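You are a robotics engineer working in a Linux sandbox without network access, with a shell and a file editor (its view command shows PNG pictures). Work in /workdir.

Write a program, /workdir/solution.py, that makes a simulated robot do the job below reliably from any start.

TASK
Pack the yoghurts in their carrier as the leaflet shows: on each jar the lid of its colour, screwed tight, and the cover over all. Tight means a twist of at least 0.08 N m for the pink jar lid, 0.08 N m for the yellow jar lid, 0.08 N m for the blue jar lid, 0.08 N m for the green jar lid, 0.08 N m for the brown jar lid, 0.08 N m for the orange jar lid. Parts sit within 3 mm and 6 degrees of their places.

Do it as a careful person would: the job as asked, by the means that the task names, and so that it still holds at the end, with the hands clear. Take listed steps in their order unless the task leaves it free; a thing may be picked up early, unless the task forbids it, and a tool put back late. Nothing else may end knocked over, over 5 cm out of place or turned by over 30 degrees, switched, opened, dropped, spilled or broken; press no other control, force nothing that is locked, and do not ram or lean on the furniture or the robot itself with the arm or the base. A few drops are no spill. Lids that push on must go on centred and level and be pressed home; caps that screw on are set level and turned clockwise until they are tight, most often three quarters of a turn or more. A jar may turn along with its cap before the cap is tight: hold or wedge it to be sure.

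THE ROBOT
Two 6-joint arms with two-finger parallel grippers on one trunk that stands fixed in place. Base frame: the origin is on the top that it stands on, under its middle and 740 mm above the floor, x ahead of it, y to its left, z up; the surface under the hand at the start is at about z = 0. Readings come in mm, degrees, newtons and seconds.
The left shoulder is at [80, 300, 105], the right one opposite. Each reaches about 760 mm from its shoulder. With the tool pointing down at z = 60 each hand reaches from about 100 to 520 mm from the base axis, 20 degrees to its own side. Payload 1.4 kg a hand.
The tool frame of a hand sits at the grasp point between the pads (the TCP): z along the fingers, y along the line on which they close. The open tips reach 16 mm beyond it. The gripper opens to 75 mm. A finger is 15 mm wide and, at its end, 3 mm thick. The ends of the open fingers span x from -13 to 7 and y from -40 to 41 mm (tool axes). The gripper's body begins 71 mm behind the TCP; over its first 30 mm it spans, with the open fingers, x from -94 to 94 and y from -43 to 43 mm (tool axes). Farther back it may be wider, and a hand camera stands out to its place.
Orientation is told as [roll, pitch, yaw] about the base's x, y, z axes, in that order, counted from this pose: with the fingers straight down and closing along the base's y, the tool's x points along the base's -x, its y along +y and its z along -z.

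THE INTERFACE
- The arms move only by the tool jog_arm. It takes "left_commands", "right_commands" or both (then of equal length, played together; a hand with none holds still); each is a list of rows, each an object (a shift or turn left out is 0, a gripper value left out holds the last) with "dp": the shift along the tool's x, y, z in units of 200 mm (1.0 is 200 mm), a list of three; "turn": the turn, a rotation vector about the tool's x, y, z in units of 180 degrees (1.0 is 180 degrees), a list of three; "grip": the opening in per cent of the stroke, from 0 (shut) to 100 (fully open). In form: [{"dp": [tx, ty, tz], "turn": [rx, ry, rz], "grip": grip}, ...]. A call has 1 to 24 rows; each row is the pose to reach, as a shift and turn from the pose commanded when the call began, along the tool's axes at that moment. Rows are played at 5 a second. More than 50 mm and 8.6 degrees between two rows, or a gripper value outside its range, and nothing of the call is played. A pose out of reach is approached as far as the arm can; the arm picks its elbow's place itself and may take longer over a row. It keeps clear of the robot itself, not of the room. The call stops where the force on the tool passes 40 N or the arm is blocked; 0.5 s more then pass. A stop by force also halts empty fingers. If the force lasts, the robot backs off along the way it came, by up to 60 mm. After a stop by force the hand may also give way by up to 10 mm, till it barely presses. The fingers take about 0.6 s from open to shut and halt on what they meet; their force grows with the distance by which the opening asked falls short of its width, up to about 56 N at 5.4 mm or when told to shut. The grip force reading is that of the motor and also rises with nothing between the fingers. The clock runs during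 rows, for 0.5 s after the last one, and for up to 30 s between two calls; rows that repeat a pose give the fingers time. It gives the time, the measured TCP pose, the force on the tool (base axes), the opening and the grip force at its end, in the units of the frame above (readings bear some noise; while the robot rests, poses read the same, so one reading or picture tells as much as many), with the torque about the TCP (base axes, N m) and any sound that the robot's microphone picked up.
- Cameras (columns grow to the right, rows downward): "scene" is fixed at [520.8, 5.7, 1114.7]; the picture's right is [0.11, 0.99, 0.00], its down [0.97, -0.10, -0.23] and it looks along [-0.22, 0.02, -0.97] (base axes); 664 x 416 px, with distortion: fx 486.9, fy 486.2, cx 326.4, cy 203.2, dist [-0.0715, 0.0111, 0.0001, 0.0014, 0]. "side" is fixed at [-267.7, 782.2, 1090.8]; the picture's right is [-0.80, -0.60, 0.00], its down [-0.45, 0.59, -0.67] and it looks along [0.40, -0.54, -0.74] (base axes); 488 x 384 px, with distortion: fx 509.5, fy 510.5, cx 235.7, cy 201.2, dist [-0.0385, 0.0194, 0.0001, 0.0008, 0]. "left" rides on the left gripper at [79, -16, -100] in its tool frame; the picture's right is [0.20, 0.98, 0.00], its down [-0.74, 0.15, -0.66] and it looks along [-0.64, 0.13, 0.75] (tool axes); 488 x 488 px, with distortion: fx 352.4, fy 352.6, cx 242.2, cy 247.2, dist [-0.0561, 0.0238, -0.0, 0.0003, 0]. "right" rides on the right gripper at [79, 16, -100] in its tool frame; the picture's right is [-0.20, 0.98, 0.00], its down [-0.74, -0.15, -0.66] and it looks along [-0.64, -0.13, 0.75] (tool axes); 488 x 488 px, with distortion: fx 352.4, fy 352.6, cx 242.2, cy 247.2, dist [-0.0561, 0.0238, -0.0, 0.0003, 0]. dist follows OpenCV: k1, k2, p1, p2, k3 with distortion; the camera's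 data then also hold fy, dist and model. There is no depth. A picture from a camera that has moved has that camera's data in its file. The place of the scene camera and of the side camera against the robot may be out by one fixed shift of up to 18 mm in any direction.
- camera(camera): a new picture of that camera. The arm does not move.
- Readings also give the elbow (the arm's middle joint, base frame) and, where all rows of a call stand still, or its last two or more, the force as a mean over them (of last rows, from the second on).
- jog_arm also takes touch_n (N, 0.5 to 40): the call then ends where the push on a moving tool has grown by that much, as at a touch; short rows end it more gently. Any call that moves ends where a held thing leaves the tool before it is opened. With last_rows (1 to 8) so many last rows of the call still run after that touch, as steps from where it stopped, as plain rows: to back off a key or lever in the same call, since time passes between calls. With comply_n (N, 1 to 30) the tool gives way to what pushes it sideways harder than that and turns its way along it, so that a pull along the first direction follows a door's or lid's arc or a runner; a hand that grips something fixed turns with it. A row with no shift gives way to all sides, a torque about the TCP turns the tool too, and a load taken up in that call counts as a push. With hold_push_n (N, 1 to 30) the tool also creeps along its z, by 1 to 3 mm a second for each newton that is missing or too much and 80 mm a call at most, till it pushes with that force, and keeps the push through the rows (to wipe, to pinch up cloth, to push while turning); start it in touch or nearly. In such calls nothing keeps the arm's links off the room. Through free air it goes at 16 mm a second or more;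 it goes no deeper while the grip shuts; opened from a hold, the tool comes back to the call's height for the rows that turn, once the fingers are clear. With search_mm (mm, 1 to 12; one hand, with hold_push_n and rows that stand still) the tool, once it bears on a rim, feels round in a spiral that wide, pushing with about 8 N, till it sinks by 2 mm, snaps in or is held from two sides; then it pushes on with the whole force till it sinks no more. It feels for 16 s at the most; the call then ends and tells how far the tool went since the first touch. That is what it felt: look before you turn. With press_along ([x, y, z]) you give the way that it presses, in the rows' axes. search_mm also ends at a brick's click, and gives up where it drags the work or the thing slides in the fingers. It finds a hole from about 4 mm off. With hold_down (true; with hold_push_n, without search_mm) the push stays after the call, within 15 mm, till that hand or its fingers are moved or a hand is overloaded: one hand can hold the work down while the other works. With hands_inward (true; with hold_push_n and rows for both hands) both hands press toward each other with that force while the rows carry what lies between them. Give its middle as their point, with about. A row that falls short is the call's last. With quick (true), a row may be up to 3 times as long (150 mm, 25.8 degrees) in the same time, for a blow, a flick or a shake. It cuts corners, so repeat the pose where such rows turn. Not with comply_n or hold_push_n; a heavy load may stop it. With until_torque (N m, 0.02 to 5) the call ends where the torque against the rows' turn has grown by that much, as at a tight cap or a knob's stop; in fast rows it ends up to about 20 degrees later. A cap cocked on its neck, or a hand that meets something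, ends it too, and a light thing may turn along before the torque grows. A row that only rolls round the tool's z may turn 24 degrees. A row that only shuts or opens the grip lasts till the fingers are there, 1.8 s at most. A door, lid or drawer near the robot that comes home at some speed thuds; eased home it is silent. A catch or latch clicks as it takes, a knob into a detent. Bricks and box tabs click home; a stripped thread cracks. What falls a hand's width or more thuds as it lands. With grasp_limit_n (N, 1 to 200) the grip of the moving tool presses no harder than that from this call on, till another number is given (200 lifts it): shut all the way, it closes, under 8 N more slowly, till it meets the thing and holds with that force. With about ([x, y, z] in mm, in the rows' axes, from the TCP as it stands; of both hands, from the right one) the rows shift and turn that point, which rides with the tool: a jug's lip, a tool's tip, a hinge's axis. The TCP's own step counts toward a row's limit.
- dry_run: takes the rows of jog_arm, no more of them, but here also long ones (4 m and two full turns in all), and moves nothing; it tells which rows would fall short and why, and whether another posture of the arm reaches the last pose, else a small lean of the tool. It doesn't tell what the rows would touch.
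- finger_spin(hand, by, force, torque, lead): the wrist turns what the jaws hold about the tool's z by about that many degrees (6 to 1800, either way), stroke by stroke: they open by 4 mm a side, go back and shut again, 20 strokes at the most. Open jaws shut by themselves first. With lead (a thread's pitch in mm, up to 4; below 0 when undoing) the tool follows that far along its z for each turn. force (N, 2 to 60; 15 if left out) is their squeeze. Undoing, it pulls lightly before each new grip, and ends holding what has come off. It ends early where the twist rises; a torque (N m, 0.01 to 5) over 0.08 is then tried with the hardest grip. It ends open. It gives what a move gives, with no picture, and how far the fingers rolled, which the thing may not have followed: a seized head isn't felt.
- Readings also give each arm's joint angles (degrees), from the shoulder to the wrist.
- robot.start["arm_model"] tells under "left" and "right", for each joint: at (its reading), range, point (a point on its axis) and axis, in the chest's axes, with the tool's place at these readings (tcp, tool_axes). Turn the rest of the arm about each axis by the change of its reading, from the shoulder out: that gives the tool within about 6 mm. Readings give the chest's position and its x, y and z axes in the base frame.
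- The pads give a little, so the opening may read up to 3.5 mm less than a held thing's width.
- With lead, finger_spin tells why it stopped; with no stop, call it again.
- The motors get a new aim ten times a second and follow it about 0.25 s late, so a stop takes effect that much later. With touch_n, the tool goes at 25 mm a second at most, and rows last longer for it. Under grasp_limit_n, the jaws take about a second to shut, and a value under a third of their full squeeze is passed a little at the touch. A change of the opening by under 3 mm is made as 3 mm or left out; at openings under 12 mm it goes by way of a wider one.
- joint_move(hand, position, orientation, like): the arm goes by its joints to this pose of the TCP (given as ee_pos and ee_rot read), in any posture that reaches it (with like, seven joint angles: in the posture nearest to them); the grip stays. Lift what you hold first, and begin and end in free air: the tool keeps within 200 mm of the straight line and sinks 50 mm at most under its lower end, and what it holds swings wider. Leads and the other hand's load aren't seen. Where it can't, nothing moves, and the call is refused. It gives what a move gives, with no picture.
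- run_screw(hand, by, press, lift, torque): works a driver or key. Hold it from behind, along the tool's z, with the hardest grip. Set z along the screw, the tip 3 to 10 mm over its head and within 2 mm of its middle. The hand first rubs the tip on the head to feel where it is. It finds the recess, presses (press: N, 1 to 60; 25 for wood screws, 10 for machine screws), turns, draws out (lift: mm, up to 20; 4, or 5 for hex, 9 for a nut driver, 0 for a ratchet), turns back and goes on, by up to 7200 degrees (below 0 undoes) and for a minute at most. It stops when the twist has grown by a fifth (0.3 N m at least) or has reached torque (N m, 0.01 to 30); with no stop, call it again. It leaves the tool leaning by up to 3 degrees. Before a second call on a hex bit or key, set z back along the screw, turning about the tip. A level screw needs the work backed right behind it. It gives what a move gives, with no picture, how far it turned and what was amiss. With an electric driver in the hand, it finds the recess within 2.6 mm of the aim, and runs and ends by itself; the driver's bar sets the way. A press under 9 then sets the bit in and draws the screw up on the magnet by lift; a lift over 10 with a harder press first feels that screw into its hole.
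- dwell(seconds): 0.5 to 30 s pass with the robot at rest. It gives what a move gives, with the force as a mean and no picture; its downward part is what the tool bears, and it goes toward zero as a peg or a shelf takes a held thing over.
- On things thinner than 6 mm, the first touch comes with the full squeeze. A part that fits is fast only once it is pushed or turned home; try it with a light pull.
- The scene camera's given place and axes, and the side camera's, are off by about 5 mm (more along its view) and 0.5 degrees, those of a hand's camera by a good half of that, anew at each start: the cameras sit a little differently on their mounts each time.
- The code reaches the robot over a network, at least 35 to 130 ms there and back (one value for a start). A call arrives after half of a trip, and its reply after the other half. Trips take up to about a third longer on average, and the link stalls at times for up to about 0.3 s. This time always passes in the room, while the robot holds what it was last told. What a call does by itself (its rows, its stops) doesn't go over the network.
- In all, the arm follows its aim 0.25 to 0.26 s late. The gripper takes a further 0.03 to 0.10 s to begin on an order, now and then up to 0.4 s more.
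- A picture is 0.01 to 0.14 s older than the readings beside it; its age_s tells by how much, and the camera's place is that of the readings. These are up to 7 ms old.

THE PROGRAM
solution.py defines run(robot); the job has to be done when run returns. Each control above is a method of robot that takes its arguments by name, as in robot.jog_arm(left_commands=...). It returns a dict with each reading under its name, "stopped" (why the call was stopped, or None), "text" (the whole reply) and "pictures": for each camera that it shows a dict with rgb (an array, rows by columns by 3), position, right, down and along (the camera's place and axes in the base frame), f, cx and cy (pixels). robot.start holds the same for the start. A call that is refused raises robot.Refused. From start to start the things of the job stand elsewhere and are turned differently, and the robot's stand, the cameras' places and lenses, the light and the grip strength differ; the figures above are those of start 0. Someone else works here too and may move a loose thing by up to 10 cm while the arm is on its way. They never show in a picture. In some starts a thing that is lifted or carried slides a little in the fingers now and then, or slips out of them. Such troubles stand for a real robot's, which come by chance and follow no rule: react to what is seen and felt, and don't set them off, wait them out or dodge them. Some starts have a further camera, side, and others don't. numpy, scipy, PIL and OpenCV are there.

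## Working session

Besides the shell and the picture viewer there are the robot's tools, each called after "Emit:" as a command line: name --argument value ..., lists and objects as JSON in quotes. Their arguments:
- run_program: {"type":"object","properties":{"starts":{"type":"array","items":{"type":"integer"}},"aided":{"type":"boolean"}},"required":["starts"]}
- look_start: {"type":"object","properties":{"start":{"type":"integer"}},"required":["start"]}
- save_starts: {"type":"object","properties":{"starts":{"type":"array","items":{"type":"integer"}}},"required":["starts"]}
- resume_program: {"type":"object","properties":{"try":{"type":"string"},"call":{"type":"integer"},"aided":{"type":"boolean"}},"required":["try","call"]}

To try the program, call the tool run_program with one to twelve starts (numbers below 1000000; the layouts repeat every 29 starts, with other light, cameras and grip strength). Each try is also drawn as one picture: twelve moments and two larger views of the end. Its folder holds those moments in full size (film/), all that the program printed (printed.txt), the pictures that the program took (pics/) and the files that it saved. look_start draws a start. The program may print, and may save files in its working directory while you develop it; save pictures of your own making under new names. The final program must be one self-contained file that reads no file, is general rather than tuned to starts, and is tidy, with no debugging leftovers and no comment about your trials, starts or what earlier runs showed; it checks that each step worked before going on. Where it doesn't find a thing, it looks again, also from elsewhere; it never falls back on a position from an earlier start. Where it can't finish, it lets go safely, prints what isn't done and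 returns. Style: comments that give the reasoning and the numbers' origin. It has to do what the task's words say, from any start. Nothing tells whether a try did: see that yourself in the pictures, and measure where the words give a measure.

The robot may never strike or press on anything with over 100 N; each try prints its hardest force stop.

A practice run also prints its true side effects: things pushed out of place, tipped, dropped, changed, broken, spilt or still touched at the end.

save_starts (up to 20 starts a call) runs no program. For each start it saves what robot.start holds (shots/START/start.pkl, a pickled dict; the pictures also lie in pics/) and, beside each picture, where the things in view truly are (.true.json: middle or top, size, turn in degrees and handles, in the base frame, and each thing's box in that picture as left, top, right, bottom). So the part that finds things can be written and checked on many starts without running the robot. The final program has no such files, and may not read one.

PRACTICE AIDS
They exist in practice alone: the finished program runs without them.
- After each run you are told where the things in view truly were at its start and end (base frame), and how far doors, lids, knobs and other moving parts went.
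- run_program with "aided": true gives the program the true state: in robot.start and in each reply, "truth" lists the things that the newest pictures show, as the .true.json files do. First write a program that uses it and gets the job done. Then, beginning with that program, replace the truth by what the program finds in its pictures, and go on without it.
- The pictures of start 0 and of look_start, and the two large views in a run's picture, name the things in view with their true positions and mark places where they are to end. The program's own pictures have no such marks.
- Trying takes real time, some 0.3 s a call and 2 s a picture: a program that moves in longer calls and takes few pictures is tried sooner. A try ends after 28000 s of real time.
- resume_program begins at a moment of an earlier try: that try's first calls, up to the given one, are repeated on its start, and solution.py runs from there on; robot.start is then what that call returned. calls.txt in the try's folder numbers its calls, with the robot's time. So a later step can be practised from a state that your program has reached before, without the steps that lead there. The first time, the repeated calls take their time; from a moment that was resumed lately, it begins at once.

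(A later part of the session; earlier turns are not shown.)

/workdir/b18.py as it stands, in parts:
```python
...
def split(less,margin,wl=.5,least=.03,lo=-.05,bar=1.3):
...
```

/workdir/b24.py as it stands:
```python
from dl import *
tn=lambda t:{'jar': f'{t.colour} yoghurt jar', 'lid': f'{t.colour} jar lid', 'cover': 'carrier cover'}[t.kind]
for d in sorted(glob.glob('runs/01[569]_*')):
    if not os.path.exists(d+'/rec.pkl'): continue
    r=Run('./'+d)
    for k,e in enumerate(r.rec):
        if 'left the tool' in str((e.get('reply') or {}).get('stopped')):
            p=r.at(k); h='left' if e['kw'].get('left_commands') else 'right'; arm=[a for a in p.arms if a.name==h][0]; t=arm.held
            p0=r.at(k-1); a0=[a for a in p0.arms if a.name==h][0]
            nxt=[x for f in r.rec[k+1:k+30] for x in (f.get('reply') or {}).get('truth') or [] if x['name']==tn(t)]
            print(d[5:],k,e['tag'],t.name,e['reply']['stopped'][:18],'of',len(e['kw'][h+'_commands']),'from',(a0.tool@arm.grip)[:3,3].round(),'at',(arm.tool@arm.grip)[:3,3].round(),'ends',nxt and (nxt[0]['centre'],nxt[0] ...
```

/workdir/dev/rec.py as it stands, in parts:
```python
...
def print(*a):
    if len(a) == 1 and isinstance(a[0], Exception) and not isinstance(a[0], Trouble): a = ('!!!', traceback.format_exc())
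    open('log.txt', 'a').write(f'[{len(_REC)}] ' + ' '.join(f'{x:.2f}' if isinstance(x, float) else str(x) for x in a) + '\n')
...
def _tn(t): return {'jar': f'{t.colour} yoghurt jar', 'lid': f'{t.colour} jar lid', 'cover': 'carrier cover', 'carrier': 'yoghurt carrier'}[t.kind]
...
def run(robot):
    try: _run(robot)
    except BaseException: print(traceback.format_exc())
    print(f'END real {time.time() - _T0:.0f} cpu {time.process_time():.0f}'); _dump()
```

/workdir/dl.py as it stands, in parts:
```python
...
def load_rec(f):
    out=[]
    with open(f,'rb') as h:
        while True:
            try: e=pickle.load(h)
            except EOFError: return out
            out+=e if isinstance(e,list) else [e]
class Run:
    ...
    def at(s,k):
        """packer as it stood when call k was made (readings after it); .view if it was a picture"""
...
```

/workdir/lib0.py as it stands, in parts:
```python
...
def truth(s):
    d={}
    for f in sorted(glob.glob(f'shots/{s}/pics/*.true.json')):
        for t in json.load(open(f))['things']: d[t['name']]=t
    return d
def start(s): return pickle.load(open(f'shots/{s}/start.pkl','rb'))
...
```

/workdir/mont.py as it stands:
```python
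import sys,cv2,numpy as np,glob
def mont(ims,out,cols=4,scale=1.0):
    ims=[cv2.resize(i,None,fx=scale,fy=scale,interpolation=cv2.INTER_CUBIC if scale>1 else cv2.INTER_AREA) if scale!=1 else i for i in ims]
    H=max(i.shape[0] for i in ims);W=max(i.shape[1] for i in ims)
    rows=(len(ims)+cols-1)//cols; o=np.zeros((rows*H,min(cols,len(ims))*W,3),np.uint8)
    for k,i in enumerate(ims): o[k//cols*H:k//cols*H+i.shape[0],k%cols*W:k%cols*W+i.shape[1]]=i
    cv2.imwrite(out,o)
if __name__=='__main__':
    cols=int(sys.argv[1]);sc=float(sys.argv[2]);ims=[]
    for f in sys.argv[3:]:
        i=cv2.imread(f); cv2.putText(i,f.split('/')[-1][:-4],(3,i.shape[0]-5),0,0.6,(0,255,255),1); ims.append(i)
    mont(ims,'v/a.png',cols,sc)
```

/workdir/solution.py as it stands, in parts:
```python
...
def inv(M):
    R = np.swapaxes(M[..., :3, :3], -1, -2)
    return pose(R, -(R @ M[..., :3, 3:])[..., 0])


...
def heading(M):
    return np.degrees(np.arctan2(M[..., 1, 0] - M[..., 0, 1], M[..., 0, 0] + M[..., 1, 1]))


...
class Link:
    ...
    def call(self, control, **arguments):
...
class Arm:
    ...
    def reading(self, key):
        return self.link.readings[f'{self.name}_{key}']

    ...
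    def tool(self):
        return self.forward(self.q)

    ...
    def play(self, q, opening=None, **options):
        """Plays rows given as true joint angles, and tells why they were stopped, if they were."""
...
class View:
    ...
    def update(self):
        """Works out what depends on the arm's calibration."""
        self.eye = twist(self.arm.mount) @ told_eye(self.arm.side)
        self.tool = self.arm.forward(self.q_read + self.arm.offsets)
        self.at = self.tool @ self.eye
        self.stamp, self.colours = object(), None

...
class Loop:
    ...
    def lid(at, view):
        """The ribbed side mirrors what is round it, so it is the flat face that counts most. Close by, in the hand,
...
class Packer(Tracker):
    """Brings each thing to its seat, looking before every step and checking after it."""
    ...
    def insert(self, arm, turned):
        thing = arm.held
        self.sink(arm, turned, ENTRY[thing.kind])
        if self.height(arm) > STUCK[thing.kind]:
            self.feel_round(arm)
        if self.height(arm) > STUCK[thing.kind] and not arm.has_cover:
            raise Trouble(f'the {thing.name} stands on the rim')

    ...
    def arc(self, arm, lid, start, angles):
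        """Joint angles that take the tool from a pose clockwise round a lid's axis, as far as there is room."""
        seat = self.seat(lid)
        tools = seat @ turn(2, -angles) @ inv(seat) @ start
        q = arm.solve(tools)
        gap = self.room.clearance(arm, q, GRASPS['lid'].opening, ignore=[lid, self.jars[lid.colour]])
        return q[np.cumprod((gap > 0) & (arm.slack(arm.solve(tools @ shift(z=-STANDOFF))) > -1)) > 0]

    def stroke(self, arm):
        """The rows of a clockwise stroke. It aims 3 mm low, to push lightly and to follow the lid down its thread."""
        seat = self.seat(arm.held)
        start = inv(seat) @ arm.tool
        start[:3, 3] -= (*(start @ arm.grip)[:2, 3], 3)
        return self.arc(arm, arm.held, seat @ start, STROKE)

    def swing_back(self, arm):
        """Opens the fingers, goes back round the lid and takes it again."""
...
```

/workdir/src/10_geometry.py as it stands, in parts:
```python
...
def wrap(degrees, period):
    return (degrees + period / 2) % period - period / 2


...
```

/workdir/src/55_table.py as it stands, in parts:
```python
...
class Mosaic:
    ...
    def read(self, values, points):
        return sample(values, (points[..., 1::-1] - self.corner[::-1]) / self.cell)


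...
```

```bash
cd /workdir && cat > b34.py <<'E'
import glob,re
rows=[]
for d in sorted(glob.glob('runs/01[5-9]_*')):
    try: L=open(d+'/log.txt').read().split('\n')
    except: continue
    cur=None
    for l in L:
        m=re.search(r'pack ==== (\w+ lid)',l)
        if m: cur=[d[5:],m[1],[]]; continue
        m=re.search(r'stroke (\d+) turned ([-\d.]+) before ([-\d.]+) (.*?)h ([-\d.]+) \[(.*?)\]',l)
        if m and cur: cur[2].append((float(m[2]),float(m[3]),'stopped' in m[4],float(m[6].split(',')[2])))
        if 'pack ->' in l and cur:
            if cur[2]:
                s=cur[2]; print(cur[0],cur[1],'total %.0f'%(s[-1][0]+s[-1][1]),' '.join(f"{b+a:.0f}{'*' if st else ''}({t})" for a,b,st,t in s),l.split('seat')[-1][:20])
            cur=None
E
python3 b34.py | sort -k5 -n | cut -c1-210
```

```text
019_start17 blue lid total 412 93(0.05) 209(0.06) 325(0.03) 400*(-0.05) 412*(-0.05)  [1.3 0.4 0. ] yaw -
019_start17 pink lid total 440 101(0.07) 254(0.04) 414(0.06) 434*(-0.03) 440*(-0.03)  [ 0.3 -0.3  1. ] ya
016_start25 yellow lid total 447 90(0.04) 187(0.07) 284(0.06) 381(0.06) 440*(-0.03) 447*(-0.03)  [0.1 1.1 0. ] yaw -
016_start14 green lid total 451 82(0.04) 187(0.08) 292(0.07) 403(0.06) 447*(-0.04) 451*(-0.05)  [-1.3 -0.4  0. ] ya
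016_start14 pink lid total 453 105(0.06) 209(0.09) 313(0.1) 410(0.09) 448*(-0.05) 453*(-0.04)  [ 0.3 -1.3  0. ] ya
019_start2 brown lid total 453 109(0.04) 255(0.03) 401(0.07) 451*(-0.09) 453*(-0.11)  [-0.6  1.   0. ] ya
019_start11 blue lid total 454 116(0.08) 254(0.04) 393(0.07) 448*(-0.05) 454*(0.05)  [ 0. -0.  0.] yaw 1
019_start11 green lid total 454 78(0.05) 164(0.05) 250(0.09) 336(0.04) 384*(-0.06) 391*(-0.1) 452*(-0.05) 454*(-0.11)  [-1.  0.  0.] yaw -
019_start17 orange lid total 454 93(0.1) 194(0.06) 244*(-0.09) 293(0.05) 401(-0.02) 452*(-0.04) 454*(-0.04)  [ 0.7 -1.7 -1. ] ya
019_start3 orange lid total 454 108(0.07) 247(0.05) 378(0.1) 454*(-0.01) 454*(-0.07)  [ 0.2 -0.1  0. ] ya
016_start14 yellow lid total 455 97(0.07) 216(0.05) 335(0.06) 453*(0.04) 455*(-0.06)  [-0.7 -1.   0. ] ya
019_start2 orange lid total 455 130(0.03) 306(0.05) 454*(0.01) 455*(-0.02)  [0.4 0.6 0. ] yaw -
019_start3 blue lid total 455 116(0.09) 239(0.08) 362(0.03) 453*(-0.07) 455*(-0.09)  [-1.  1.  0.] yaw 2
016_start15 brown lid total 456 104(-0.01) 246(0.05) 389(0.06) 454*(-0.02) 456*(-0.01)  [-1. -1.  0.] yaw -
016_start15 yellow lid total 456 105(0.07) 239(0.06) 374(0.09) 454*(-0.03) 456*(-0.09)  [1. 0. 0.] yaw 12 t
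016_start19 green lid total 456 82(0.1) 186(0.12) 299(0.05) 411(0.04) 454*(-0.01) 456*(-0.1)  [-1.3 -0.4  0. ] ya
016_start2 yellow lid total 456 97(0.05) 225(0.06) 352(0.02) 454*(-0.04) 456*(-0.01)  [-1.4  1.   0. ] ya
016_start25 blue lid total 456 67(0.0) 141(0.1) 216(0.07) 290(0.08) 354*(-0.11) 415*(-0.11) 454*(-0.09) 456*(-0.09)  [-0.6  0.4  0. ] ya
016_start28 brown lid total 456 97(0.06) 216(0.05) 336(0.08) 453*(0.0) 456*(-0.06)  [-1. -1.  0.] yaw -
016_start4 orange lid total 456 120(0.05) 269(0.09) 419(0.11) 454*(0.01) 456*(-0.05)  [-1. -1.  0.] yaw 2
019_start2 yellow lid total 456 101(0.11) 224(0.06) 355(0.06) 454*(0.01) 456*(-0.03)  [-1.4  1.   0. ] ya
019_start27 brown lid total 456 101(0.12) 224(0.1) 348(0.05) 454*(-0.02) 456*(-0.06)  [-0.6  0.4  0. ] ya
019_start27 pink lid total 456 108(0.07) 239(0.02) 370(0.07) 454*(0.02) 456*(-0.03)  [0.3 0.2 0. ] yaw 4
019_start28 blue lid total 456 116(0.08) 239(0.08) 362(0.07) 454*(-0.01) 456*(-0.05)  [-1.  1.  0.] yaw 2
019_start3 brown lid total 456 116(0.07) 270(0.05) 423(0.04) 453*(-0.05) 456*(-0.09)  [ 2.1 -0.9  0. ] ya
019_start5 blue lid total 456 124(0.07) 270(0.06) 416(0.07) 454*(-0.06) 456*(-0.07)  [ 1.4 -0.7  0. ] ya
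019_start5 orange lid total 456 109(0.09) 247(0.12) 386(0.06) 454*(-0.01) 456*(-0.04)  [ 0.6 -0.7  0. ] ya
016_start14 blue lid total 457 112(0.09) 240(0.04) 366(0.08) 455*(-0.03) 457*(-0.03)  [-0.7 -0.7  0. ] ya
016_start15 blue lid total 457 119(0.07) 246(0.09) 373(0.01) 455*(-0.02) 457*(-0.07)  [ 0. -1.  0.] yaw 3
016_start19 brown lid total 457 105(0.09) 255(0.05) 404(-0.03) 454*(-0.07) 457*(-0.07)  [-0.3 -0.   0. ] ya
016_start2 brown lid total 457 104(0.06) 261(0.04) 418(0.07) 456*(0.01) 457*(-0.01)  [-0.6 -0.   0. ] ya
016_start2 pink lid total 457 105(0.02) 255(0.05) 412(0.07) 453*(-0.02) 457*(-0.06)  [-1.5  0.3  0. ] ya
016_start28 green lid total 457 97(0.06) 223(0.07) 342(0.08) 454*(-0.06) 457*(-0.12)  [-1.  0.  0.] yaw -
019_start11 pink lid total 457 116(0.06) 262(0.04) 415(0.05) 455*(-0.04) 457*(-0.04)  [0. 1. 0.] yaw -40 
019_start11 yellow lid total 457 101(0.06) 225(0.06) 355(0.05) 455*(-0.02) 457*(-0.1)  [0. 1. 0.] yaw -23 
019_start2 blue lid total 457 123(0.06) 269(0.05) 423(0.07) 455*(-0.08) 457*(-0.01)  [-1.4  1.6  0. ] ya
019_start2 green lid total 457 123(0.04) 284(0.05) 444(0.16) 455*(-0.09) 457*(-0.12)  [ 1.4 -0.6  0. ] ya
019_start2 pink lid total 457 108(0.05) 254(0.04) 400(0.07) 454*(-0.03) 457*(-0.05)  [-0.5  0.4  0. ] ya
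019_start28 orange lid total 457 138(0.06) 284(0.06) 430(0.12) 455*(0.02) 457*(-0.08)  [-1. -1.  0.] yaw 1
019_start28 pink lid total 457 101(0.1) 247(0.05) 393(0.04) 454*(-0.07) 457*(-0.15)  [1. 1. 0.] yaw 20 t
019_start3 yellow lid total 457 86(0.03) 194(0.1) 302(0.06) 403(0.04) 456*(-0.06) 457*(-0.02)  [0.6 0.  0. ] yaw 8
019_start5 brown lid total 457 101(0.11) 231(0.04) 362(0.03) 454*(-0.06) 457*(-0.06)  [0.6 1.  0. ] yaw 1
016_start15 pink lid total 458 105(0.07) 255(0.03) 404(0.06) 455*(-0.05) 458*(-0.07)  [0. 1. 0.] yaw -40 
016_start19 orange lid total 458 120(0.05) 284(0.04) 453*(-0.02) 458*(-0.12)  [-0.3  0.3  0. ] ya
016_start19 yellow lid total 458 135(0.08) 270(0.05) 374(0.04) 456*(-0.04) 458*(-0.17)  [0.3 0.  0. ] yaw 2
016_start2 green lid total 458 120(0.06) 277(0.03) 441(0.15) 454*(-0.05) 458*(-0.08)  [0.3 0.3 0. ] yaw -
016_start25 brown lid total 458 97(0.08) 217(0.03) 337(0.07) 455*(-0.03) 458*(-0.08)  [-0.2 -0.1  0. ] ya
016_start28 blue lid total 458 60(0.09) 164(0.07) 268(0.07) 388(0.07) 455*(-0.04) 458*(-0.17)  [ 0. -0.  0.] yaw 2
016_start28 orange lid total 458 59(0.03) 209(0.06) 358(0.06) 455*(-0.01) 458*(-0.17)  [-1. -0.  0.] yaw 4
016_start28 yellow lid total 458 97(0.07) 224(0.07) 351(0.05) 454*(-0.04) 458*(-0.11)  [-1.  0.  0.] yaw 4
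016_start4 blue lid total 458 112(0.05) 239(0.05) 358(0.09) 455*(-0.02) 458*(-0.06)  [-1. -0.  0.] yaw 1
016_start4 brown lid total 458 105(0.11) 232(0.04) 359(0.01) 454*(0.02) 458*(-0.14)  [-1.  0.  0.] yaw -
019_start11 brown lid total 458 108(0.09) 254(0.04) 400(0.04) 454*(-0.02) 458*(-0.08)  [-1.  1.  0.] yaw -
019_start17 brown lid total 458 101(0.06) 202(0.08) 303(0.12) 404(0.1) 455*(-0.03) 458*(-0.1)  [0.7 0.  0. ] yaw 2
019_start17 yellow lid total 458 86(0.09) 224(0.09) 362(0.05) 455*(-0.06) 458*(-0.11)  [ 1.3 -1.   0. ] ya
019_start27 blue lid total 458 64(0.02) 202(0.06) 341(0.1) 454*(-0.05) 458*(-0.05)  [ 0.9 -0.9  0. ] ya
019_start28 yellow lid total 458 100(0.11) 216(0.06) 331(0.08) 439(0.14) 456*(-0.03) 458*(-0.08)  [-1. -1.  0.] yaw -
019_start3 pink lid total 458 101(0.06) 247(0.06) 394(0.07) 455*(-0.1) 458*(-0.08)  [1.5 1.4 0. ] yaw -
019_start5 pink lid total 458 138(0.03) 314(0.06) 454*(-0.07) 458*(-0.07)  [ 1.3 -0.4  0. ] ya
019_start5 yellow lid total 458 168(0.02) 344(0.05) 456*(-0.01) 458*(-0.09)  [-0.6  0.   0. ] ya
016_start14 brown lid total 459 97(0.07) 216(0.03) 336(0.06) 455*(-0.01) 459*(-0.07)  [-0.3 -1.   0. ] ya
016_start15 orange lid total 459 127(0.04) 291(0.07) 455*(-0.02) 459*(-0.05)  [ 1. -1.  0.] yaw 1
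016_start25 orange lid total 459 120(0.06) 269(0.07) 419(0.08) 456*(-0.03) 459*(-0.04)  [-1.   0.1  0. ] ya
016_start28 pink lid total 459 127(0.08) 270(0.06) 412(0.06) 454*(-0.05) 459*(-0.13)  [0. 0. 0.] yaw -33 
016_start4 green lid total 459 104(0.08) 261(0.07) 426(0.05) 456*(-0.04) 459*(-0.05)  [ 1. -1.  0.] yaw 8
016_start4 pink lid total 459 89(0.03) 224(0.05) 358(0.07) 456*(-0.02) 459*(-0.02)  [0. 0. 0.] yaw 15 t
016_start4 yellow lid total 459 112(0.09) 239(0.06) 366(0.04) 456*(-0.03) 459*(-0.06)  [-1.  0.  0.] yaw -
019_start11 orange lid total 459 138(0.07) 314(0.11) 456*(-0.01) 459*(-0.03)  [ 1. -0.  0.] yaw -
019_start27 green lid total 459 124(0.07) 270(0.05) 416(0.08) 456*(-0.05) 459*(-0.09)  [0.1 0.8 0. ] yaw 1
019_start27 yellow lid total 459 124(0.06) 263(0.03) 409(0.11) 456*(-0.02) 459*(0.03)  [-1.4  0.   0. ] ya
016_start19 blue lid total 460 120(0.08) 255(0.05) 390(0.01) 456*(-0.05) 460*(-0.18)  [-0.7  0.3  0. ] ya
019_start28 brown lid total 460 101(0.06) 216(0.1) 332(0.1) 448(0.16) 455*(-0.05) 460*(-0.02)  [-1.  0.  0.] yaw 2
016_start14 orange lid total 461 112(0.04) 261(0.01) 418(0.08) 458*(0.01) 461*(-0.12)  [ 0.7 -0.7  0. ] ya
016_start25 pink lid total 461 90(0.04) 210(0.05) 329(0.07) 449(0.15) 456*(-0.01) 461*(-0.12)  [-0.   0.8  0. ] ya
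019_start17 green lid total 461 101(0.07) 217(0.1) 333(0.07) 448(0.17) 458*(-0.02) 461*(-0.06)  [ 1.7 -0.3  1. ] ya
019_start27 orange lid total 461 101(0.08) 217(0.04) 333(0.06) 449(0.19) 456*(-0.08) 461*(-0.06)  [0.9 0.6 0. ] yaw 2
016_start15 green lid total 462 89(0.06) 209(0.05) 328(0.05) 447(0.2) 456*(-0.06) 462*(-0.12)  [-1.  0.  0.] yaw 3
019_start5 green lid total 463 116(0.09) 254(0.03) 393(0.05) 461*(-0.07) 463*(-0.09)  [0.6 0.6 0. ] yaw 2
019_start28 green lid total 465 86(0.05) 172(0.07) 257(0.06) 343(0.07) 429(0.1) 461*(-0.05) 465*(-0.01)  [-1.  0.  0.] yaw -
016_start25 green lid total 535 75(0.06) 157(0.09) 239(0.08) 329(0.07) 345*(-0.05) 353*(-0.06) 457(0.09) 517(0.12) 532*(-0.05) 535*(-0.13)  [-0.5  1.6  0. ] ya
019_start3 green lid total 537 79(0.07) 172(0.07) 273(0.03) 374(0.06) 475(0.06) 529*(-0.04) 537*(-0.03)  [ 0. -1.  0.] yaw 1
016_start19 pink lid total 543 82(0.07) 179(0.08) 276(0.08) 373(0.07) 470(0.1) 529(0.19) 538*(-0.04) 543*(-0.15)  [-0.7 -0.3  0. ] ya
016_start2 blue lid total 584 120(0.02) 262(0.03) 404(0.06) 509(0.07) 569(0.17) 578*(-0.11) 584*(-0.16)  [-0.3 -0.3  0. ] ya
```

```bash
cd /workdir && ls dev exp; cat build.sh; sed -n 422,428p runs/019_start11/calls.txt; cat > mkresume.py <<'E'
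"""python3 mkresume.py RUN CALL body.py : builds solution.py that resumes with the recorded state after CALL"""
from dl import *
import base64,subprocess
r=Run(sys.argv[1]); k=int(sys.argv[2])
blob=base64.b64encode(pickle.dumps((r.rec[k+1]['state'],{a:b for a,b in r.at(k).link.readings.items() if a not in('truth','text')}))).decode()
open('dev/resume_tmp.py','w').write(open('dev/rec.py').read()+f'''
import base64
def restore(robot):
    st,readings=pickle.loads(base64.b64decode("{blob}"))
    robot.start={{**readings,**robot.start}}
    p=Packer(robot); p.by={{t.name:t for t in p.room.things}}
    for a in p.arms:
        a.__dict__.update(st['arms'][a.name]); a.held=a.held and p.by[a.held]
    for n,v in st['things'].items(): t=p.by[n]; t.at,t.seat,t.doubted,t.doubts=v
    p.room.board,p.room.wall,p.room.leaflets=st['room']
    return p
'''+open(sys.argv[3]).read())
subprocess.run(['./build.sh','dev/resume_tmp.py'])
E
cat > dev/twist.py <<'E'
def _run(robot):
    p=restore(robot); arm=next(a for a in p.arms if a.held); lid=arm.held; total=0
    for n in range(22):
        if len(p.stroke(arm))<3: p.swing_back(arm); print('swung')
        seat=p.seat(lid); start=inv(seat)@arm.tool; start[:3,3]-=(*(start@arm.grip)[:2,3],2)
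        q=p.arc(arm,lid,seat@start,np.array([2.5,5,5,5])); b=arm.tool
        r=arm.play(q); a=-heading(arm.tool@inv(b)); total+=a
        T=p.link.truth.get(_tn(lid),{}); J=p.link.truth.get(_tn(p.jars[lid.colour]),{})
        print('turned',a,'total',total,'torque',arm.reading('wrist_torque'),'F',arm.reading('ft_force'),r,'w',arm.width,[l for l in p.link.readings['text'].split('\n') if 'sound' in l or 'crack' in l])
        if n%3==2:
            p.link.call('camera',camera=arm.name); T=p.link.truth.get(_tn(lid),{}); print('   true',T.get('centre'),T.get('yaw'),T.get('tilt'))
E
python3 mkresume.py 019_start11 425 dev/twist.py; python3 - <<'E'
import sys; sys.path.insert(0,'/workdir')
from dl import *
r=Run('019_start11')
for k in range(422,428): print(k,r.rec[k]['control'],r.rec[k]['reply']['time'],r.rec[k]['reply']['stopped'])
E
```

```text
dev:
data.py
rec.py

exp:
base.py
cal0.py
dry.py
e1.py
e2.py
e3.py
e4.py
e5.py
vis0.py
#!/bin/bash
# usage: build.sh            -> the plain program;  build.sh dev/a.py dev/b.py -> with practice hooks appended
cd /workdir; cat src/*.py "$@" > solution.py; python3 -m py_compile solution.py && wc -l solution.py
422 737.5 s jog_arm
423 740.0 s jog_arm
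424 743.7 s jog_arm
425 744.8 s jog_arm
426 745.8 s jog_arm
427 747.0 s jog_arm
428 748.6 s jog_arm
2739 solution.py
422 jog_arm 737.5 None
423 jog_arm 740.0 None
424 jog_arm 743.7 stopped in row 7 (left hand): the torque grew by the amount asked; the commanded pose is now the measured one
425 jog_arm 744.8 stopped in row 3 (left hand): the torque grew by the amount asked; the commanded pose is now the measured one
426 jog_arm 745.8 None
427 jog_arm 747.0 None
```

```bash
cd /workdir && python3 mkresume.py 019_start11 423 dev/twist.py
```

```text
2739 solution.py
```

Emit:
resume_program --try "019_start11" --call 423 --aided true

```text
start 11: the program ran to its end; ended at 772 s after 29 calls; force stops 0; side effects: yog pink lid is still touched; picture: runs/020_start11/film.png
truly, at the start (base frame, mm): yoghurt carrier middle [362.0, 26.0, 30.0], turned -90.0 degrees; pink yoghurt jar middle [160.0, 118.0, 38.0], turned 178.0 degrees; yellow yoghurt jar middle [451.0, -141.0, 50.0], turned 65.0 degrees; blue yoghurt jar middle [247.0, 236.0, 50.0], turned -22.0 degrees; green yoghurt jar middle [484.0, -411.0, 41.0], turned -63.0 degrees; brown yoghurt jar middle [144.0, 421.0, 25.0], turned -8.0 degrees; orange yoghurt jar middle [372.0, -264.0, 50.0], turned 60.0 degrees; carrier cover middle [447.0, 269.0, 56.0], turned 10.0 degrees; pink jar lid middle [554.0, -21.0, 16.0], turned -8.0 degrees; yellow jar lid middle [157.0, -81.0, 8.0], turned 20.0 degrees; blue jar lid middle [292.0, -145.0, 20.0], turned 23.0 degrees; green jar lid middle [380.0, -372.0, 20.0], turned -13.0 degrees; brown jar lid middle [550.0, -133.0, 17.0], turned 172.0 degrees; orange jar lid middle [221.0, 42.0, 20.0], turned 128.0 degrees; jar board middle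 [372.0, 26.0, 6.0], turned -90.0 degrees; yoghurt leaflet middle [701.0, 244.0, 133.0], turned -90.0 degrees
truly, at the end (base frame, mm): yoghurt carrier middle [362.0, 26.0, 30.0], turned -90.0 degrees; pink yoghurt jar middle [402.0, 102.0, 56.0], turned -94.0 degrees; yellow yoghurt jar middle [402.0, 25.0, 56.0], turned 0.0 degrees; blue yoghurt jar middle [403.0, -51.0, 56.0], turned -90.0 degrees; green yoghurt jar middle [323.0, 102.0, 56.0], turned 1.0 degrees; brown yoghurt jar middle [323.0, 26.0, 56.0], turned 0.0 degrees; orange yoghurt jar middle [323.0, -50.0, 56.0], turned 0.0 degrees; carrier cover middle [447.0, 269.0, 56.0], turned 10.0 degrees; pink jar lid middle [402.0, 102.0, 88.0], turned -132.0 degrees; yellow jar lid middle [157.0, -81.0, 8.0], turned 20.0 degrees; blue jar lid middle [292.0, -145.0, 20.0], turned 23.0 degrees; green jar lid middle [380.0, -372.0, 20.0], turned -13.0 degrees; brown jar lid middle [551.0, -133.0, 17.0], turned 172.0 degrees; orange jar lid middle [221.0, 42.0, 20.0], turned 128.0 degrees; jar board middle [372.0, 26.0, 6.0], turned -90.0 degrees; yoghurt leaflet middle [701.0, 244.0, 133.0], turned -90.0 degrees
```

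```bash
cd /workdir; cat runs/020_start11/log.txt; cp runs/019_start11/solution.py /tmp/sol019.py
```

```text
[2] turned 4.45 total 4.45 torque [-0.01, 0.09, 0.05] F [1.6, -0.1, 2.1] None w 47.40 []
[3] turned 4.28 total 8.73 torque [0.03, 0.05, 0.05] F [1.7, -1.5, 1.8] None w 47.40 []
[4] turned 4.52 total 13.25 torque [0.01, 0.03, 0.11] F [-0.7, -0.4, 0.1] None w 47.40 []
[5]    true [402.0, 102.0, 89.0] -105.00 0
[6] turned 4.36 total 17.61 torque [-0.01, 0.06, 0.07] F [1.3, -1.1, 0.3] None w 47.40 []
[7] turned 4.15 total 21.76 torque [-0.04, 0.15, 0.13] F [0.8, -0.9, 2.1] None w 47.40 []
[8] turned 3.99 total 25.74 torque [-0.06, 0.1, 0.13] F [1.4, -1.0, 1.8] None w 47.40 []
[9]    true [402.0, 102.0, 89.0] -117.00 0
[10] turned 4.07 total 29.81 torque [-0.01, 0.12, 0.17] F [0.2, -0.3, 0.4] None w 47.40 []
[11] turned 3.49 total 33.30 torque [-0.04, 0.14, 0.17] F [0.5, -0.5, 2.4] None w 47.40 []
[12] turned 3.79 total 37.08 torque [-0.03, 0.19, 0.21] F [1.0, -0.5, 2.0] None w 47.40 []
[13]    true [402.0, 102.0, 88.0] -129.00 0
[14] turned 3.43 total 40.51 torque [-0.01, 0.08, 0.24] F [0.2, -0.1, 0.7] None w 47.40 []
[15] turned 2.46 total 42.98 torque [-0.03, -0.02, 0.38] F [-1.4, -0.7, -0.5] None w 47.70 []
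[16] turned 2.82 total 45.80 torque [0.0, 0.0, 0.29] F [-1.7, -0.3, 0.2] None w 47.40 []
[17]    true [402.0, 102.0, 88.0] -132.00 0
[18] turned 3.28 total 49.07 torque [0.01, -0.01, 0.29] F [-0.7, 0.3, 0.7] None w 47.40 []
[19] turned 3.18 total 52.25 torque [0.01, -0.07, 0.32] F [-1.8, -0.9, -0.5] None w 47.70 []
[20] turned 3.18 total 55.43 torque [0.0, 0.08, 0.3] F [-1.3, -0.5, 0.6] None w 47.70 []
[21]    true [402.0, 102.0, 88.0] -132.00 0
[22] turned 3.13 total 58.56 torque [-0.03, 0.09, 0.29] F [-2.1, -0.8, -0.2] None w 47.70 []
[23] turned 3.34 total 61.90 torque [0.03, 0.14, 0.29] F [-0.7, -0.3, 0.0] None w 48.00 []
[24] turned 3.35 total 65.25 torque [-0.01, 0.06, 0.27] F [-1.4, -0.3, 0.3] None w 47.70 []
[25]    true [402.0, 102.0, 88.0] -132.00 0
[26] turned 3.66 total 68.91 torque [-0.01, -0.04, 0.2] F [-1.3, 0.1, 0.1] None w 47.70 []
[27] turned 3.31 total 72.22 torque [-0.02, 0.05, 0.24] F [-1.6, 0.5, 0.0] None w 47.40 []
[28] turned 3.36 total 75.58 torque [-0.02, -0.15, 0.28] F [-6.2, 1.5, -0.3] None w 47.40 []
[29]    true [402.0, 102.0, 88.0] -132.00 0
[30] turned 2.91 total 78.49 torque [0.04, 0.02, 0.4] F [-1.2, 0.8, 0.0] None w 47.70 []
[30] END real 604 cpu 2
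```

```bash
cd /workdir && python3 b24.py; cat > b35.py <<'E'
from dl import *
for d in sorted(glob.glob('runs/019_*')):
    rec=load_rec(d+'/rec.pkl'); T={}
    for e in rec:
        for t in (e.get('reply') or {}).get('truth') or []: T[t['name']]=t
    c=T['yoghurt carrier']; print(d,c['yaw'],[round(wrap(t['yaw']-c['yaw'],90)) for n,t in T.items() if n.endswith('yoghurt jar')])
E
python3 b35.py; cat b13.py; cat mock.py
```

```text
016_start19 98 /pack/set_down pink jar stopped in row 7 ( of 13 from [140. 250.  76.] at [238. 298. 129.] ends ([146.0, 341.0, 25.0], 90) False
016_start4 153 /pack/approach yellow jar stopped in row 4 ( of 14 from [ 255. -199.   84.] at [ 242. -218.  144.] ends ([276.0, -214.0, 50.0], 0) False
019_start2 435 /pack/set_down blue lid stopped in row 1 ( of 4 from [ 235. -176.   57.] at [ 235. -174.   56.] ends ([239.0, -177.0, 20.0], 0) False
019_start23 127 /pack/approach pink jar stopped in row 9 ( of 13 from [185. 351. 100.] at [204. 289. 155.] ends ([230.0, 486.0, -702.0], 0) True
019_start27 254 /pack/set_down brown jar stopped in row 4 ( of 23 from [150. 105.  67.] at [172.  76. 128.] ends ([149.0, 131.0, 25.0], 90) False
019_start3 206 /pack/fetch/take brown jar stopped in row 4 ( of 4 from [223. 127.  58.] at [231. 133. 103.] ends ([227.0, 133.0, 50.0], 0) False
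019_start5 202 /pack/fetch/take brown jar stopped in row 4 ( of 4 from [216. 235.  56.] at [209. 228. 101.] ends ([217.0, 236.0, 50.0], 0) False
runs/019_start11 -90.0 [-2, 1, 0, 1, 0, 1]
runs/019_start17 -1.0 [0, 1, -1, 0, 1, 0]
runs/019_start2 -92.0 [0, -1, 0, 1, 1, -1]
runs/019_start23 0.0 [-4, 1, 1, 1, 0, -10]
runs/019_start27 11.0 [-2, -1, 0, 0, -1, 0]
runs/019_start28 -90.0 [0, 0, 0, -2, -1, 0]
runs/019_start3 -93.0 [0, 1, 1, -1, 1, 0]
runs/019_start5 -178.0 [1, 0, -1, 0, 0, -1]
from dl import *
C=pickle.load(open('routes.pkl','rb')); P={}
Arm.q=property(lambda s:s._q)
t0=time.time(); fails=[]; L=[]; tl=0
for i,(name,k,an,a,b) in enumerate(C):
    if (name,k) not in P:
        t1=time.time(); Arm._q=PARKED; P[name,k]=Run(name).at(k); tl+=time.time()-t1
    p=P[name,k]
    for arm in p.arms: arm.held=None; arm._q=a if arm.name==an else PARKED
    arm=[x for x in p.arms if x.name==an][0]
    path=route(p.room,arm,arm.clamp(b),68)
    if path is None: fails.append(i)
    else: L.append(norm(np.diff(path,axis=0)*[8,7,6,4,3,2]).sum())
print(len(C),'fails',len(fails),'len',np.mean(L).round(),'time',round((time.time()-t0-tl)/len(C),2))
for i in fails[:12]: print(i,C[i][0],C[i][2],C[i][3].round(),C[i][4].round())
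"""kinematic mock: vision replaced by belief; checks planner and control flow"""
from dl import *
import json,traceback
class Mock:
    class Refused(Exception): pass
    def __init__(s,start):
        s.start=start; s.r={k:v for k,v in start.items() if k!='pictures'}; s.n=0; s.rows=0; s.pics=0
        s.cmd={h:pose(Rotation.from_euler('xyz',s.r[h+'_ee_rot'],degrees=True).as_matrix()@DOWN,s.r[h+'_ee_pos']) for h in('left','right')}; s.turned=0
    def out(s,stop=None):
        s.n+=1
        for h,M in s.cmd.items(): s.r[h+'_ee_pos']=M[:3,3].copy(); s.r[h+'_ee_rot']=Rotation.from_matrix(M[:3,:3]@DOWN).as_euler('xyz',degrees=True)
        return dict(s.r,stopped=stop,text='')
    def jog_arm(s,left_commands=None,right_commands=None,**k):
        h='left' if left_commands else 'right'; rows=left_commands or right_commands; assert 1<=len(rows)<=24; M0=s.cmd[h]; last=np.eye(4); s.rows+=len(rows)
        for r in rows:
            D=twist(np.r_[200*np.array(r.get('dp',[0,0,0])),180*np.array(r.get('turn',[0,0,0]))]); d=untwist(inv(last)@D); last=D
            if norm(d[:3])>50 or norm(d[3:])>8.6: raise s.Refused(f'row too long {d}')
            prev=s.cmd[h]; s.cmd[h]=M0@D
            if 'grip' in r: s.r[h+'_gripper_width']=r['grip']*.75 or s.width
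            if 'until_torque' in k:
                s.turned+=7.5; s.cmd[h][2,3]=M0[2,3]-.08*len(rows)*.5
                if s.turned>450: s.cmd[h]=prev; return s.out('torque')
        return s.out()
    def joint_move(s,**k): return s.out()
    def camera(s,camera): s.pics+=1; return dict(pictures={camera:s.start['pictures'][camera]})
def shut(self,arm,thing):
    grasp=inv(thing.at)@arm.tool; self.link.robot.width={'jar':49.9,'lid':47.6,'cover':(16 if abs(grasp[1,1])>.7 else 59)}[thing.kind]+(6 if thing.askew(inv(grasp))>5 else 0); return _shut(self,arm,thing)
_shut=Packer.shut; Packer.shut=shut; Packer.track_cover=lambda s,v,g,*a:g; Mock.dry_run=lambda s,**k:dict(text='')
for n in('track','track_carrier','track_held'): setattr(Packer,n,lambda *a,**k:True)
Packer.notice=lambda *a:None
import dl; dl.mouth_up=lambda *a:.05; dl.refit=lambda t,at,*a,**k:(at,1.); dl.find_pot=lambda t,p,v:(1,t.at); Packer.locate=lambda *a,**k:[]; dl.best_views=lambda v,*a:v; dl.fit_cover=lambda at,*a,**k:(1,at); dl.print=lambda *a:(a[0].startswith('   ') if isinstance(a[0],str) else 0) or LOG.append('' if any(str(a[0])[-9:] in x for x in LOG) else f'[{str(a[0])[-28:]}]')
def layout(n):
    start=pickle.load(open(f'shots/{n}/start.pkl','rb')); T={}
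    for f in glob.glob(f'shots/{n}/pics/*.true.json'):
        j=json.load(open(f)); T.update({t['name']:t for t in (j if isinstance(j,list) else j['things'])})
    p=Packer(Mock(start)); room=p.room; P=lambda t:pose(rot(2,t['yaw']),t['centre'])
    room.board=pose(rot(2,wrap(T['jar board']['yaw'],90)),T['jar board']['centre']) if 'jar board' in T else shift(322,-24,6); room.wall=shift(y=room.board[1,3]-462)
    room.leaflets=[shift(T[k]['centre'][0]-96,T[k]['centre'][1]) if k in T else shift(room.board[0,3]+235,room.board[1,3]+y) for k,y in(('carton leaflet',-220),('yoghurt leaflet',220))]
    known=pickle.load(open('poses.pkl','rb')).get(n%29,{}) if os.path.exists('poses.pkl') else {}
    if 'room' in known: room.board,room.wall,room.leaflets=known['room']; room.wall=room.wall@shift(y=-14*(room.wall[1,3]>-442))
    for t in room.things:
        x=T.get({'jar':f'{t.colour} yoghurt jar','lid':f'{t.colour} jar lid','cover':'carrier cover','carrier':'yoghurt carrier'}[t.kind])
        if t.name in known: t.at=known[t.name]
        elif x:
            t.at=P(x)
            if x['tilt']>4:
                c=np.array(x['centre'])-room.board[:3,3]; az=(0 if c[0]>0 else 180) if abs(c[0])-170>abs(c[1])-400 else 90*np.sign(c[1])
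                t.at=pose(rot(2,az)@rot(1,x['tilt']),x['centre'])
    y=heading(p.carrier.at); p.carrier.at=p.carrier.at@turn(2,wrap(y+70,180)-70-y)
    for a in p.arms: a.landmark=p.carrier.at
    return p
def say(name,f):
    g=getattr(Packer,name)
    def h(self,*a,**k): LOG.append(f(self,*a)); return g(self,*a,**k)
    setattr(Packer,name,h)
LOG=[]
say('take',lambda s,arm,t,g,v:f'{arm.name[0]}{np.degrees(np.arctan2(np.hypot(*g[:2,2]),-g[2,2])):.0f}'+(f'~{t.askew(inv(g)):.0f}' if t.askew(inv(g))>3 else ''))
say('set_down',lambda s,arm,at:f'>({at[0,3]:.0f},{at[1,3]:.0f},t{tilt(at):.0f})')
if __name__=='__main__':
  for n in map(int,sys.argv[1:]):
    p=layout(n); t0=time.time(); p.wake(); out=[]
    for t in (*p.jars.values(),*p.lids.values(),*([p.cover] if hasattr(p,'seat_cover') else [])):
        if t.at is None: out.append(t.name+' ?'); continue
        p.link.robot.turned=0; LOG.clear(); at=t.at; p.pack(t); ok=t.done; out.append((t.colour or 'C')[:2]+':'+''.join(LOG)+('' if ok else f' FAIL {at[:3,3].round()} {tilt(at):.0f}'))
    r=p.link.robot; print(n,' '.join(out),f'| {time.time()-t0:.0f}s',flush=True)
```

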